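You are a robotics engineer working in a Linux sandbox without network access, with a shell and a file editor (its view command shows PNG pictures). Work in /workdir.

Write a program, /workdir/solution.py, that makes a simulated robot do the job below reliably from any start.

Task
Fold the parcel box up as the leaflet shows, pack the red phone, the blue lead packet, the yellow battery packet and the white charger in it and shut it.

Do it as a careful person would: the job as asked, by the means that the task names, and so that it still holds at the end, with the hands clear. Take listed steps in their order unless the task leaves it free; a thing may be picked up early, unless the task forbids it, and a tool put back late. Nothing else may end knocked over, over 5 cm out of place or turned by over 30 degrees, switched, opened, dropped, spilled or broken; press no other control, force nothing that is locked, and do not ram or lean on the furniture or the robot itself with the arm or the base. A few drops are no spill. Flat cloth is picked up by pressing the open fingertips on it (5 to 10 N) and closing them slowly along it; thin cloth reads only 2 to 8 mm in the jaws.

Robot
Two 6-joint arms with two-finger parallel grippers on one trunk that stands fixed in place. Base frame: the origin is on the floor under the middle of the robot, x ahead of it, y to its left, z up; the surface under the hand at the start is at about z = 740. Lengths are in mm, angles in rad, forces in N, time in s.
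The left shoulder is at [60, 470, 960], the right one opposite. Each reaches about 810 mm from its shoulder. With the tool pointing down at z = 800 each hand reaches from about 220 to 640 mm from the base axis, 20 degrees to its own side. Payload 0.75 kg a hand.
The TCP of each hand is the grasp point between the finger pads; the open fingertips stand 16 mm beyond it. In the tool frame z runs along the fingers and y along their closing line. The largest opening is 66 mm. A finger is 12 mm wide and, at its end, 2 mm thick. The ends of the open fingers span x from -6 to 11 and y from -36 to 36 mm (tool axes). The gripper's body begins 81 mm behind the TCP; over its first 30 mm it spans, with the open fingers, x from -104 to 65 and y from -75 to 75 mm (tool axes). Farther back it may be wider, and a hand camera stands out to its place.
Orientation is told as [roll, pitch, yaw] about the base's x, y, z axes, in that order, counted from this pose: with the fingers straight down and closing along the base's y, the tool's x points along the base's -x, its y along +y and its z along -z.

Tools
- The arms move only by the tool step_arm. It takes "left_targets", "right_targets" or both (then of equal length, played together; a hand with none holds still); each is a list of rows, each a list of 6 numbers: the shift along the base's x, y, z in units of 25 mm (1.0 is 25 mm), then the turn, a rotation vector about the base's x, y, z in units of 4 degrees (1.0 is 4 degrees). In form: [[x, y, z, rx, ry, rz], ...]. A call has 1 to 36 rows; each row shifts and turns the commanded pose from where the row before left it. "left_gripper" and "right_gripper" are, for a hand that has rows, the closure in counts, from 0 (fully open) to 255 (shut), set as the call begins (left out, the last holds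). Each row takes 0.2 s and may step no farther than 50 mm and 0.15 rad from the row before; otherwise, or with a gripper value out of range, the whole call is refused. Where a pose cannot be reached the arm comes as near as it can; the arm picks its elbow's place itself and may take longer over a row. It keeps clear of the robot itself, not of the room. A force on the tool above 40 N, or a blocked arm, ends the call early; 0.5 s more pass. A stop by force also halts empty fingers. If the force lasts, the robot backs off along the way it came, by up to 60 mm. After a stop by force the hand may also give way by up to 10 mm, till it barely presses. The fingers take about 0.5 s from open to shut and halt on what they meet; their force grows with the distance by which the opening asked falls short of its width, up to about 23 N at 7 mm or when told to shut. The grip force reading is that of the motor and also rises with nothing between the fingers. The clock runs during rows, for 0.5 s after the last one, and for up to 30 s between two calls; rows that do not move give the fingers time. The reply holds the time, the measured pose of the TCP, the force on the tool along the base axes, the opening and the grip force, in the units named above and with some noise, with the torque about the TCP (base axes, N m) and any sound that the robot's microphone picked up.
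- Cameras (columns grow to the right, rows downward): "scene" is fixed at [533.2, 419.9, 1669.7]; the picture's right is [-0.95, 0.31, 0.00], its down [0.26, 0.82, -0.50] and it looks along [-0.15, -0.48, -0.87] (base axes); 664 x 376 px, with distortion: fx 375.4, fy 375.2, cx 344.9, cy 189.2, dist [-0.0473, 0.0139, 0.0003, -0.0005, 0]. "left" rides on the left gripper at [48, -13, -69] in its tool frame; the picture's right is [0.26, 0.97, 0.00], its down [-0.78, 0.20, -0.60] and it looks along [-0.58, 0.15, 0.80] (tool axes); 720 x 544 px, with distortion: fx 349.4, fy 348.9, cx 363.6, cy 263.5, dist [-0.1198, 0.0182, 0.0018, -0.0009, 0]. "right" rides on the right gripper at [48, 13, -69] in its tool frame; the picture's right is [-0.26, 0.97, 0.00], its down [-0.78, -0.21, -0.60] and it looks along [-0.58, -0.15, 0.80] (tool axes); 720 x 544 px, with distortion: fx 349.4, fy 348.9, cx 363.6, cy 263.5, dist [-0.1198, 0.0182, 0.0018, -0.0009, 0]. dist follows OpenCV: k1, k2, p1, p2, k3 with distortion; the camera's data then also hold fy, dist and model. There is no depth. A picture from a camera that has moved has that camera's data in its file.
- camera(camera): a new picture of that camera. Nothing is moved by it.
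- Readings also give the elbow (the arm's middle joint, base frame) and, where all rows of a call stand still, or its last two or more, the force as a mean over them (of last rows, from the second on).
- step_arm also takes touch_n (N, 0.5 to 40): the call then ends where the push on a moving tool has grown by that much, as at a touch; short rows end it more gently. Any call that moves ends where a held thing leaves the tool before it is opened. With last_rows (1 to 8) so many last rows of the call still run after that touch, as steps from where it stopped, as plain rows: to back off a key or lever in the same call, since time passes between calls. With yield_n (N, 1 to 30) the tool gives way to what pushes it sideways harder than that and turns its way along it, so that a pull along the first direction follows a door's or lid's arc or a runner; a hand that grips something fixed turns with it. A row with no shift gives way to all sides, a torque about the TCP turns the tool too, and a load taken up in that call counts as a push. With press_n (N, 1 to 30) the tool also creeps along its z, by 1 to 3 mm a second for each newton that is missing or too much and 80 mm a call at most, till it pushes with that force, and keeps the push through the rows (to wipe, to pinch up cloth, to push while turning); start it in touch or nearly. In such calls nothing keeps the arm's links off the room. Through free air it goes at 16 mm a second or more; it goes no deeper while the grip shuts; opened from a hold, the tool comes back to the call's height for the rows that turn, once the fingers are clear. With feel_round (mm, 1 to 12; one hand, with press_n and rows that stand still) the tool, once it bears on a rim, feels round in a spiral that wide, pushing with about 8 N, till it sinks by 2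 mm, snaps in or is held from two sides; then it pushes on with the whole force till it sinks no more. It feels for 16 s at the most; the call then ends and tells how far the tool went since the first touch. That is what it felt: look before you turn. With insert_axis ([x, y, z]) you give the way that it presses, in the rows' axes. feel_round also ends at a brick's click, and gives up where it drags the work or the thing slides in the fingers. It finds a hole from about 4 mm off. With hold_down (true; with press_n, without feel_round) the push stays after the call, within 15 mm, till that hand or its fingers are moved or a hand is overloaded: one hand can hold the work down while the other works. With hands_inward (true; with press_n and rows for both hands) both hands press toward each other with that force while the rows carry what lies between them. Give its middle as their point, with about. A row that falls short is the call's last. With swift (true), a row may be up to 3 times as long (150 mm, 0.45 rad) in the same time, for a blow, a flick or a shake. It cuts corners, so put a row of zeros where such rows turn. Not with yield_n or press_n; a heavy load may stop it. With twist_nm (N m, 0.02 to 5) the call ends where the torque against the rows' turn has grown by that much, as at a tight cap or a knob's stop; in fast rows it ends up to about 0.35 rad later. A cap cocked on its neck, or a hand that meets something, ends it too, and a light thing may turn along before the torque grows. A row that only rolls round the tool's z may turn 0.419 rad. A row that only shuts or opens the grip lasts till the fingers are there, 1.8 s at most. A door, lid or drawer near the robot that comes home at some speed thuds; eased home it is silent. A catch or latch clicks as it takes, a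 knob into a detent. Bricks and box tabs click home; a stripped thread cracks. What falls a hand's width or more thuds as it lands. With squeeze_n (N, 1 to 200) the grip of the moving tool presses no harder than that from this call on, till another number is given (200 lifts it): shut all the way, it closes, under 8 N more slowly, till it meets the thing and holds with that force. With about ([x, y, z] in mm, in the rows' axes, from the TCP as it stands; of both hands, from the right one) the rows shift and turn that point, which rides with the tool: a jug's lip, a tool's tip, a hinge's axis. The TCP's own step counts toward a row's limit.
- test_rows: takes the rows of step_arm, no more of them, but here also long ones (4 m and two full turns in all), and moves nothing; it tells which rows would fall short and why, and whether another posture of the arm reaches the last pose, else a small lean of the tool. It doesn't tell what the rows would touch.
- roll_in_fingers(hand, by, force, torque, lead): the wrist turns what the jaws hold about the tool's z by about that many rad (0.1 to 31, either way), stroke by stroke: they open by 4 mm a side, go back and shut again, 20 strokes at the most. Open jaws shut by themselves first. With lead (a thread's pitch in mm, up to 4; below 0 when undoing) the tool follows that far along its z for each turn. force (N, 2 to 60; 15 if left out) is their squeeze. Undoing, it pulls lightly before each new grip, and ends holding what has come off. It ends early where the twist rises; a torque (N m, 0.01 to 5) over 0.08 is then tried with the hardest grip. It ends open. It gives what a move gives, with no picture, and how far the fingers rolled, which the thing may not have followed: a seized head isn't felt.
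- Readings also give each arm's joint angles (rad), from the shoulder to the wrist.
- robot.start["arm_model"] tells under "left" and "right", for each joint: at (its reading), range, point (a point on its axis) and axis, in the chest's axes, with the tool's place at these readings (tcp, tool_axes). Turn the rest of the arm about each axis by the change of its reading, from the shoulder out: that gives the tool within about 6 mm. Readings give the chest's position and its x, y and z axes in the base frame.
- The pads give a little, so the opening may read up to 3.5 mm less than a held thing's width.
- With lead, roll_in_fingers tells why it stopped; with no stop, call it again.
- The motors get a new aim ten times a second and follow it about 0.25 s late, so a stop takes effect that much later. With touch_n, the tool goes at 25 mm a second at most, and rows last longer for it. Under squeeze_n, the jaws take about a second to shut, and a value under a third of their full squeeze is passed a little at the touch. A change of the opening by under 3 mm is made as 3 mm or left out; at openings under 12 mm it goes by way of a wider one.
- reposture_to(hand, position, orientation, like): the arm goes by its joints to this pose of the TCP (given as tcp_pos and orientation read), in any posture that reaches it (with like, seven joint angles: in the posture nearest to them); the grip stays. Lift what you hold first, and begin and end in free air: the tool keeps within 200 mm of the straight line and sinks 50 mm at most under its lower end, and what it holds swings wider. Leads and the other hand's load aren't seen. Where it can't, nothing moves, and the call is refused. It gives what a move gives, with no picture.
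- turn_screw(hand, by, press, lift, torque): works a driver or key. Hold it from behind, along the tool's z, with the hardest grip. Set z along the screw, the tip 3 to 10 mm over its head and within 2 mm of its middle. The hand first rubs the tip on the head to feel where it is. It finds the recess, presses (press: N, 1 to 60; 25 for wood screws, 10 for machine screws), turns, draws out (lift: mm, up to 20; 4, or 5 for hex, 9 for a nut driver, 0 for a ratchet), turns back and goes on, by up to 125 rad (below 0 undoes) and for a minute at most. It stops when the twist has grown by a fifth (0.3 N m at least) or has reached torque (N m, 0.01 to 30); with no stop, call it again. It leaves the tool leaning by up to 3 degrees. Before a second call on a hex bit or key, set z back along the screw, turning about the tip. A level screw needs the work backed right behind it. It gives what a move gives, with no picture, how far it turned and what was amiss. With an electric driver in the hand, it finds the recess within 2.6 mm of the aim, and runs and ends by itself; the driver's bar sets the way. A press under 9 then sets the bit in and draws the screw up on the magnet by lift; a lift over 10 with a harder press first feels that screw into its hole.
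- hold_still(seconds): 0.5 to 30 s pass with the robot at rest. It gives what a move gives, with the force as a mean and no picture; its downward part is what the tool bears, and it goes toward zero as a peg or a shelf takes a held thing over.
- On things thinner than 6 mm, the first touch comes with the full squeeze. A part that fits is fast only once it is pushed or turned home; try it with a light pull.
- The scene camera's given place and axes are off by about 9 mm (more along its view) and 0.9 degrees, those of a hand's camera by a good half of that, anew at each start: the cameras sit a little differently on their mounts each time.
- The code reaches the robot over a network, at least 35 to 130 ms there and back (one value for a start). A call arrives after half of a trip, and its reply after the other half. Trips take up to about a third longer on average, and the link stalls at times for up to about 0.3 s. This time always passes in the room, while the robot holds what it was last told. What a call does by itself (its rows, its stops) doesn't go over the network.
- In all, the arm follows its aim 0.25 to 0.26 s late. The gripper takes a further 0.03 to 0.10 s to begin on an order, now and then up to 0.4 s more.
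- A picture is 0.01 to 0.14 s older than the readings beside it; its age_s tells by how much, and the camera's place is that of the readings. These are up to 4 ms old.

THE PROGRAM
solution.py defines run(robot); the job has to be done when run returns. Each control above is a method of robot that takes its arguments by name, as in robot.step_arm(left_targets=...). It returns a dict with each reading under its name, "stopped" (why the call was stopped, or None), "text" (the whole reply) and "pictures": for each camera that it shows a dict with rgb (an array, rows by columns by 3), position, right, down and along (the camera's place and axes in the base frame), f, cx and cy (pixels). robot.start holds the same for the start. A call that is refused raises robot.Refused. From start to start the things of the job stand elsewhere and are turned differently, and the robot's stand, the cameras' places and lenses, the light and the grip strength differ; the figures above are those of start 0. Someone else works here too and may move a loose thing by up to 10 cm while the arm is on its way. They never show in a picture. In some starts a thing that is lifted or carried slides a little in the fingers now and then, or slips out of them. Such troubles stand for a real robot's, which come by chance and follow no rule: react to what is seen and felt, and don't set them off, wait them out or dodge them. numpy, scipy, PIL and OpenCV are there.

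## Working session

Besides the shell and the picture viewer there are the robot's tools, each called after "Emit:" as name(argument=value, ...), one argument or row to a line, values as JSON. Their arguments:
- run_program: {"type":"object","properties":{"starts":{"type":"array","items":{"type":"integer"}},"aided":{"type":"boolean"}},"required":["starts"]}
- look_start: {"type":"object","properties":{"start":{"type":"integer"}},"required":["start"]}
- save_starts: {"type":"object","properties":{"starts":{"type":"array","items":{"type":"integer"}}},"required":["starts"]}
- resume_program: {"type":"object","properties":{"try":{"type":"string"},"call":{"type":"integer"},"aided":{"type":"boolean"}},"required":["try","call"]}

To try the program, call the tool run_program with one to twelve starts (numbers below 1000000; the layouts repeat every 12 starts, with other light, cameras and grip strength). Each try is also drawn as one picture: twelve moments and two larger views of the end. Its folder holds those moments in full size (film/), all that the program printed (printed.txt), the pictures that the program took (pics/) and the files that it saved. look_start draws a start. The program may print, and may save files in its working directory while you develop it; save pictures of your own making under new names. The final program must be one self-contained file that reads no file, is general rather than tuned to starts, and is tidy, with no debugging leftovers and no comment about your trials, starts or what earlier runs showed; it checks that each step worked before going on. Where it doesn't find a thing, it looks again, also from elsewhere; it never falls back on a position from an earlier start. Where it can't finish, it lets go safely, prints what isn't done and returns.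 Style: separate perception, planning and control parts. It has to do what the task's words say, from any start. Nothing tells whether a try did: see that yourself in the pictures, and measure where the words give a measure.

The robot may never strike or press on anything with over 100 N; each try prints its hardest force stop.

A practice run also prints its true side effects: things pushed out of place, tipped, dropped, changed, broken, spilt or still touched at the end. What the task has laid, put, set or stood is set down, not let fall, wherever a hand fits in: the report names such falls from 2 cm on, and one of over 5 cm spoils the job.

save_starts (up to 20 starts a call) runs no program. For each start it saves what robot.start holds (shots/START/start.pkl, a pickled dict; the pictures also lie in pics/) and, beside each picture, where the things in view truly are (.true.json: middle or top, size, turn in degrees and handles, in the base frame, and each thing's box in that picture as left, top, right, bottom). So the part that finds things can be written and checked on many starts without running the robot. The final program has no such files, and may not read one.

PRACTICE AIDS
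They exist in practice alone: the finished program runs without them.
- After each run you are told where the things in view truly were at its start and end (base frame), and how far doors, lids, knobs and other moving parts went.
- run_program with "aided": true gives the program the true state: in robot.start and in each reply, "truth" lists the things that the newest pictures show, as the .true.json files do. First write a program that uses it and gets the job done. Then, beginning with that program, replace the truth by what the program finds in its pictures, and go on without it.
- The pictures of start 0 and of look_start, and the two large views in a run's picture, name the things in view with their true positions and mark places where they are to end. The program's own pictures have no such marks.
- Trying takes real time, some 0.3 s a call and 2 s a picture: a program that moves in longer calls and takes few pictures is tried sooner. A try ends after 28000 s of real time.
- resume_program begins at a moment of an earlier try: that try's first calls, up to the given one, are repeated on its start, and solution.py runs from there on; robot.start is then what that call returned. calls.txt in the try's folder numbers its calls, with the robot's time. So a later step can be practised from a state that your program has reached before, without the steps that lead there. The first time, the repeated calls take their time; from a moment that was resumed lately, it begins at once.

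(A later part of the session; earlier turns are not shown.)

```bash
cd /workdir; ls; wc -l src/*.py
```

```text
dev
pics
runs
shots
solution.py
src
start0
w
   315 src/a_model.py
   702 src/b_perception.py
   598 src/c_moves.py
   426 src/c_plans.py
   442 src/d_control.py
   187 src/e_job.py
  2670 total
```

```bash
cd /workdir; cat src/e_job.py
```

```text
# ======================================================================================
# The job
# ======================================================================================

# Postures from which the hand cameras see the whole table: hand, place of the tip, azimuth and lean.
SURVEY = (("right", (450, -100, 1000), 180, 0), ("right", (420, -400, 1050), 90, 0), ("right", (380, -260, 1050), -90, 0),
          ("left", (420, 60, 1000), -90, 5), ("left", (380, 330, 1040), -90, 0), ("left", (480, 200, 1040), 0, 0),
          ("left", (430, 150, 1040), 90, 0))


class Job:
    """Goes through the steps, checks each, and does again what hasn't worked."""

    def __init__(self, robot):
        self.rig, self.belief = Rig(robot), Belief()
        self.planner = Planner(self.belief)
        self.hands = Hands(self.rig, self.belief, self.planner)

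    def overviews(self, stops, lower=0):
        for side, tip, azimuth, lean in stops:
            self.hands.travel(side, joints_for(side, Pose(tip - lower * UP, tool(azimuth, lean))), OPEN)
            yield self.rig.view(side)

    def survey(self):
        """Calibrates the cameras and finds the blank, the table and the things."""
        views = [self.rig.view(side, self.rig.robot.start) for side in SIDES]
        for view in views:
            self.belief.fit_fingers(view)
        prior = self.belief.x.copy(), self.belief.P.copy()
        for lower in (0, 40):
            self.belief.x, self.belief.P = prior[0].copy(), prior[1].copy()
            views = views[-2:] + list(self.overviews(SURVEY, lower))
            if self.belief.find_blank(views) > 100:
                break
        else:
            raise Trouble("the flat box is nowhere to be seen")
        self.belief.map_table(views)
        for name in THINGS:
            self.belief.find_on_table(name, views)
        self.belief.map_table(views)

    def locate(self, name, side="left", near=None):
        """Looks for a thing that isn't known to be on the table or in the box: first near a place, then everywhere."""
        def close_views():
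            for _ in self.hands.tour(side, np.r_[near[:2], self.belief.x[HEIGHT]], 3):
                yield self.hands.observe(side)[0]

        if name in self.belief.things or name in self.belief.packed:
            return
        for view in itertools.chain(close_views() if near is not None else [], self.overviews(SURVEY[::-1], 30)):
            if self.belief.find_in_box(name, [view]) or self.belief.find_on_table(name, [view]):
                return
        raise Trouble(f"the {name} is nowhere to be seen")

    def bring_near(self, name):
        """Pulls a thing to where a hand can take it, if need be; returns whether one can now."""
        if not self.planner.grasps(name):
            plan = self.planner.pull(name)
            if plan:
                self.hands.pull(name, *plan)
        return bool(self.planner.grasps(name))

    def move_aside(self, blocked, spots):
        """Takes the first of the things that are in the way to a place clear of the box at all these spots."""
        name = next(name for k, name in enumerate(THINGS) if blocked >> k & 1)
        if not self.bring_near(name):
            raise Trouble(f"no hand can take the {name}")
        grasp, spot = self.planner.free_spot(name, self.planner.grasps(name), spots)
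        frame = on_table(spot, self.belief.x[HEIGHT])
        self.hands.take(name, grasp)
        self.hands.travel(grasp.side, self.hands.joints(grasp.side, carried(frame, grasp_aim(name, grasp, CARRY))))
        self.hands.perform(set_down(name, grasp, frame), WORLD)
        self.belief.things[name] = spot

    def arrange(self, steps):
        """Brings the box to where the first step, and as many after it as can be, is within reach; returns its script."""
        drags = 0
        for _ in range(12):
            goal, script, blocked = self.planner.work_spot(steps, drags)
            if script and not blocked:
                return script
            spots = [self.belief.spot]
            if goal is not None:
                holds, way, crossed = self.planner.drag(goal)
                blocked, spots = blocked | crossed, [*way, goal]
            for side in SIDES:
                self.hands.withdraw(side)
            if blocked:
                self.move_aside(blocked, np.array(spots))
            else:
                self.hands.drag(holds, way)
                drags += 1
        raise Trouble("the box can't be brought within reach")

    def recover(self, trouble, hinges=()):
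        """Lets go after a mishap and finds out how things stand; returns whether these hinges could be made out."""
        print(f"Trying again: {trouble}.")
        last = {side: self.hands.tip(side).p for side in SIDES if self.hands.loads[side]}
        self.let_go()
        self.belief.loosen(SPOT, (6, 6, 3))
        self.belief.suppose({name: (-10, self.belief.angle(name), 124) for name in hinges})
        for side, names in [("left", ())] + [(side, hinges) for side in SIDES if hinges]:
            with contextlib.suppress(Trouble):
                self.hands.look(side, names)
        for name in THINGS:
            self.locate(name, *next(iter(last.items()), ()))
        guesses = {name: self.belief.unsure.pop(name).angle for name in hinges if name in self.belief.unsure}
        for name, angle in guesses.items():
            self.belief.expect(name, angle, 8)
        self.hands.angles.update(guesses)
        return not guesses

    def fold(self, steps):
        """Does the first of these steps."""
        step, self.rig.effort = steps[0], 1.0
        for attempt in range(5):
            try:
                self.hands.perform(self.arrange(steps)(self.hands.angles))
            except Trouble as trouble:
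                if not self.recover(trouble, list(step.least)):
                    continue
            if all(self.belief.angle(name) >= least - min(3 * attempt, 6) for name, least in step.least.items()):
                return
        raise Trouble(f"could not {step.name}")

    def pack_next(self):
        """Packs the first thing that can be taken."""
        waiting = [name for name in THINGS if name not in self.belief.packed]
        name = next((name for name in waiting if self.bring_near(name)), waiting[0])
        steps = [self.planner.stow_step(other) for other in sorted(waiting, key=name.__ne__)]
        if not steps[0].options:
            raise Trouble(f"no hand can take the {name}")
        self.hands.perform(self.arrange([step for step in steps if step.options])(self.hands.angles))
        side = min(SIDES, key=lambda side: np.linalg.norm(self.hands.tip(side).p - self.belief.frame.p))
        self.belief.packed[name] = np.r_[THINGS[name].berth, 0]
        if not self.belief.find_in_box(name, [self.hands.observe(side)[0]]):
            del self.belief.packed[name]
            self.locate(name, side, self.belief.frame.p)

    def pack(self):
        self.let_go()
        for _ in range(14):
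            for name in THINGS:
                self.locate(name)
            if len(self.belief.packed) == len(THINGS):
                return
            try:
                self.pack_next()
            except Trouble as trouble:
                self.recover(trouble)
        raise Trouble("could not pack the " + " and the ".join(name for name in THINGS if name not in self.belief.packed))

    def let_go(self):
        """Opens the hands and backs them away; one that is in the other's way gets a second turn."""
        for side in SIDES * 2:
            with contextlib.suppress(Stopped):
                self.hands.withdraw(side, OPEN)
            self.hands.loads[side] = None

    def tasks(self):
        """All that has to be done, in order, as (name, function)."""
        yield "find the box and the things", self.survey
        for k, step in enumerate(FOLDING):
            yield step.name, lambda k=k: self.fold(FOLDING[k:])
        yield "pack the things", self.pack
        for k, step in enumerate(CLOSING):
            yield step.name, lambda k=k: self.fold(CLOSING[k:])


def run(robot):
    job = Job(robot)
    tasks = list(job.tasks())
    try:
        while tasks:
            tasks[0][1]()
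            del tasks[0]
        print("The box is packed and shut.")
    except (Trouble, robot.Refused) as trouble:
        print(f"Giving up: {trouble}. Not done: {'; '.join(name for name, _ in tasks)}.")
    try:
        job.let_go()
        for side in SIDES:
            job.hands.park(side)
    except (Trouble, robot.Refused) as trouble:
        print(f"The hands stay where they are: {trouble}.")
```

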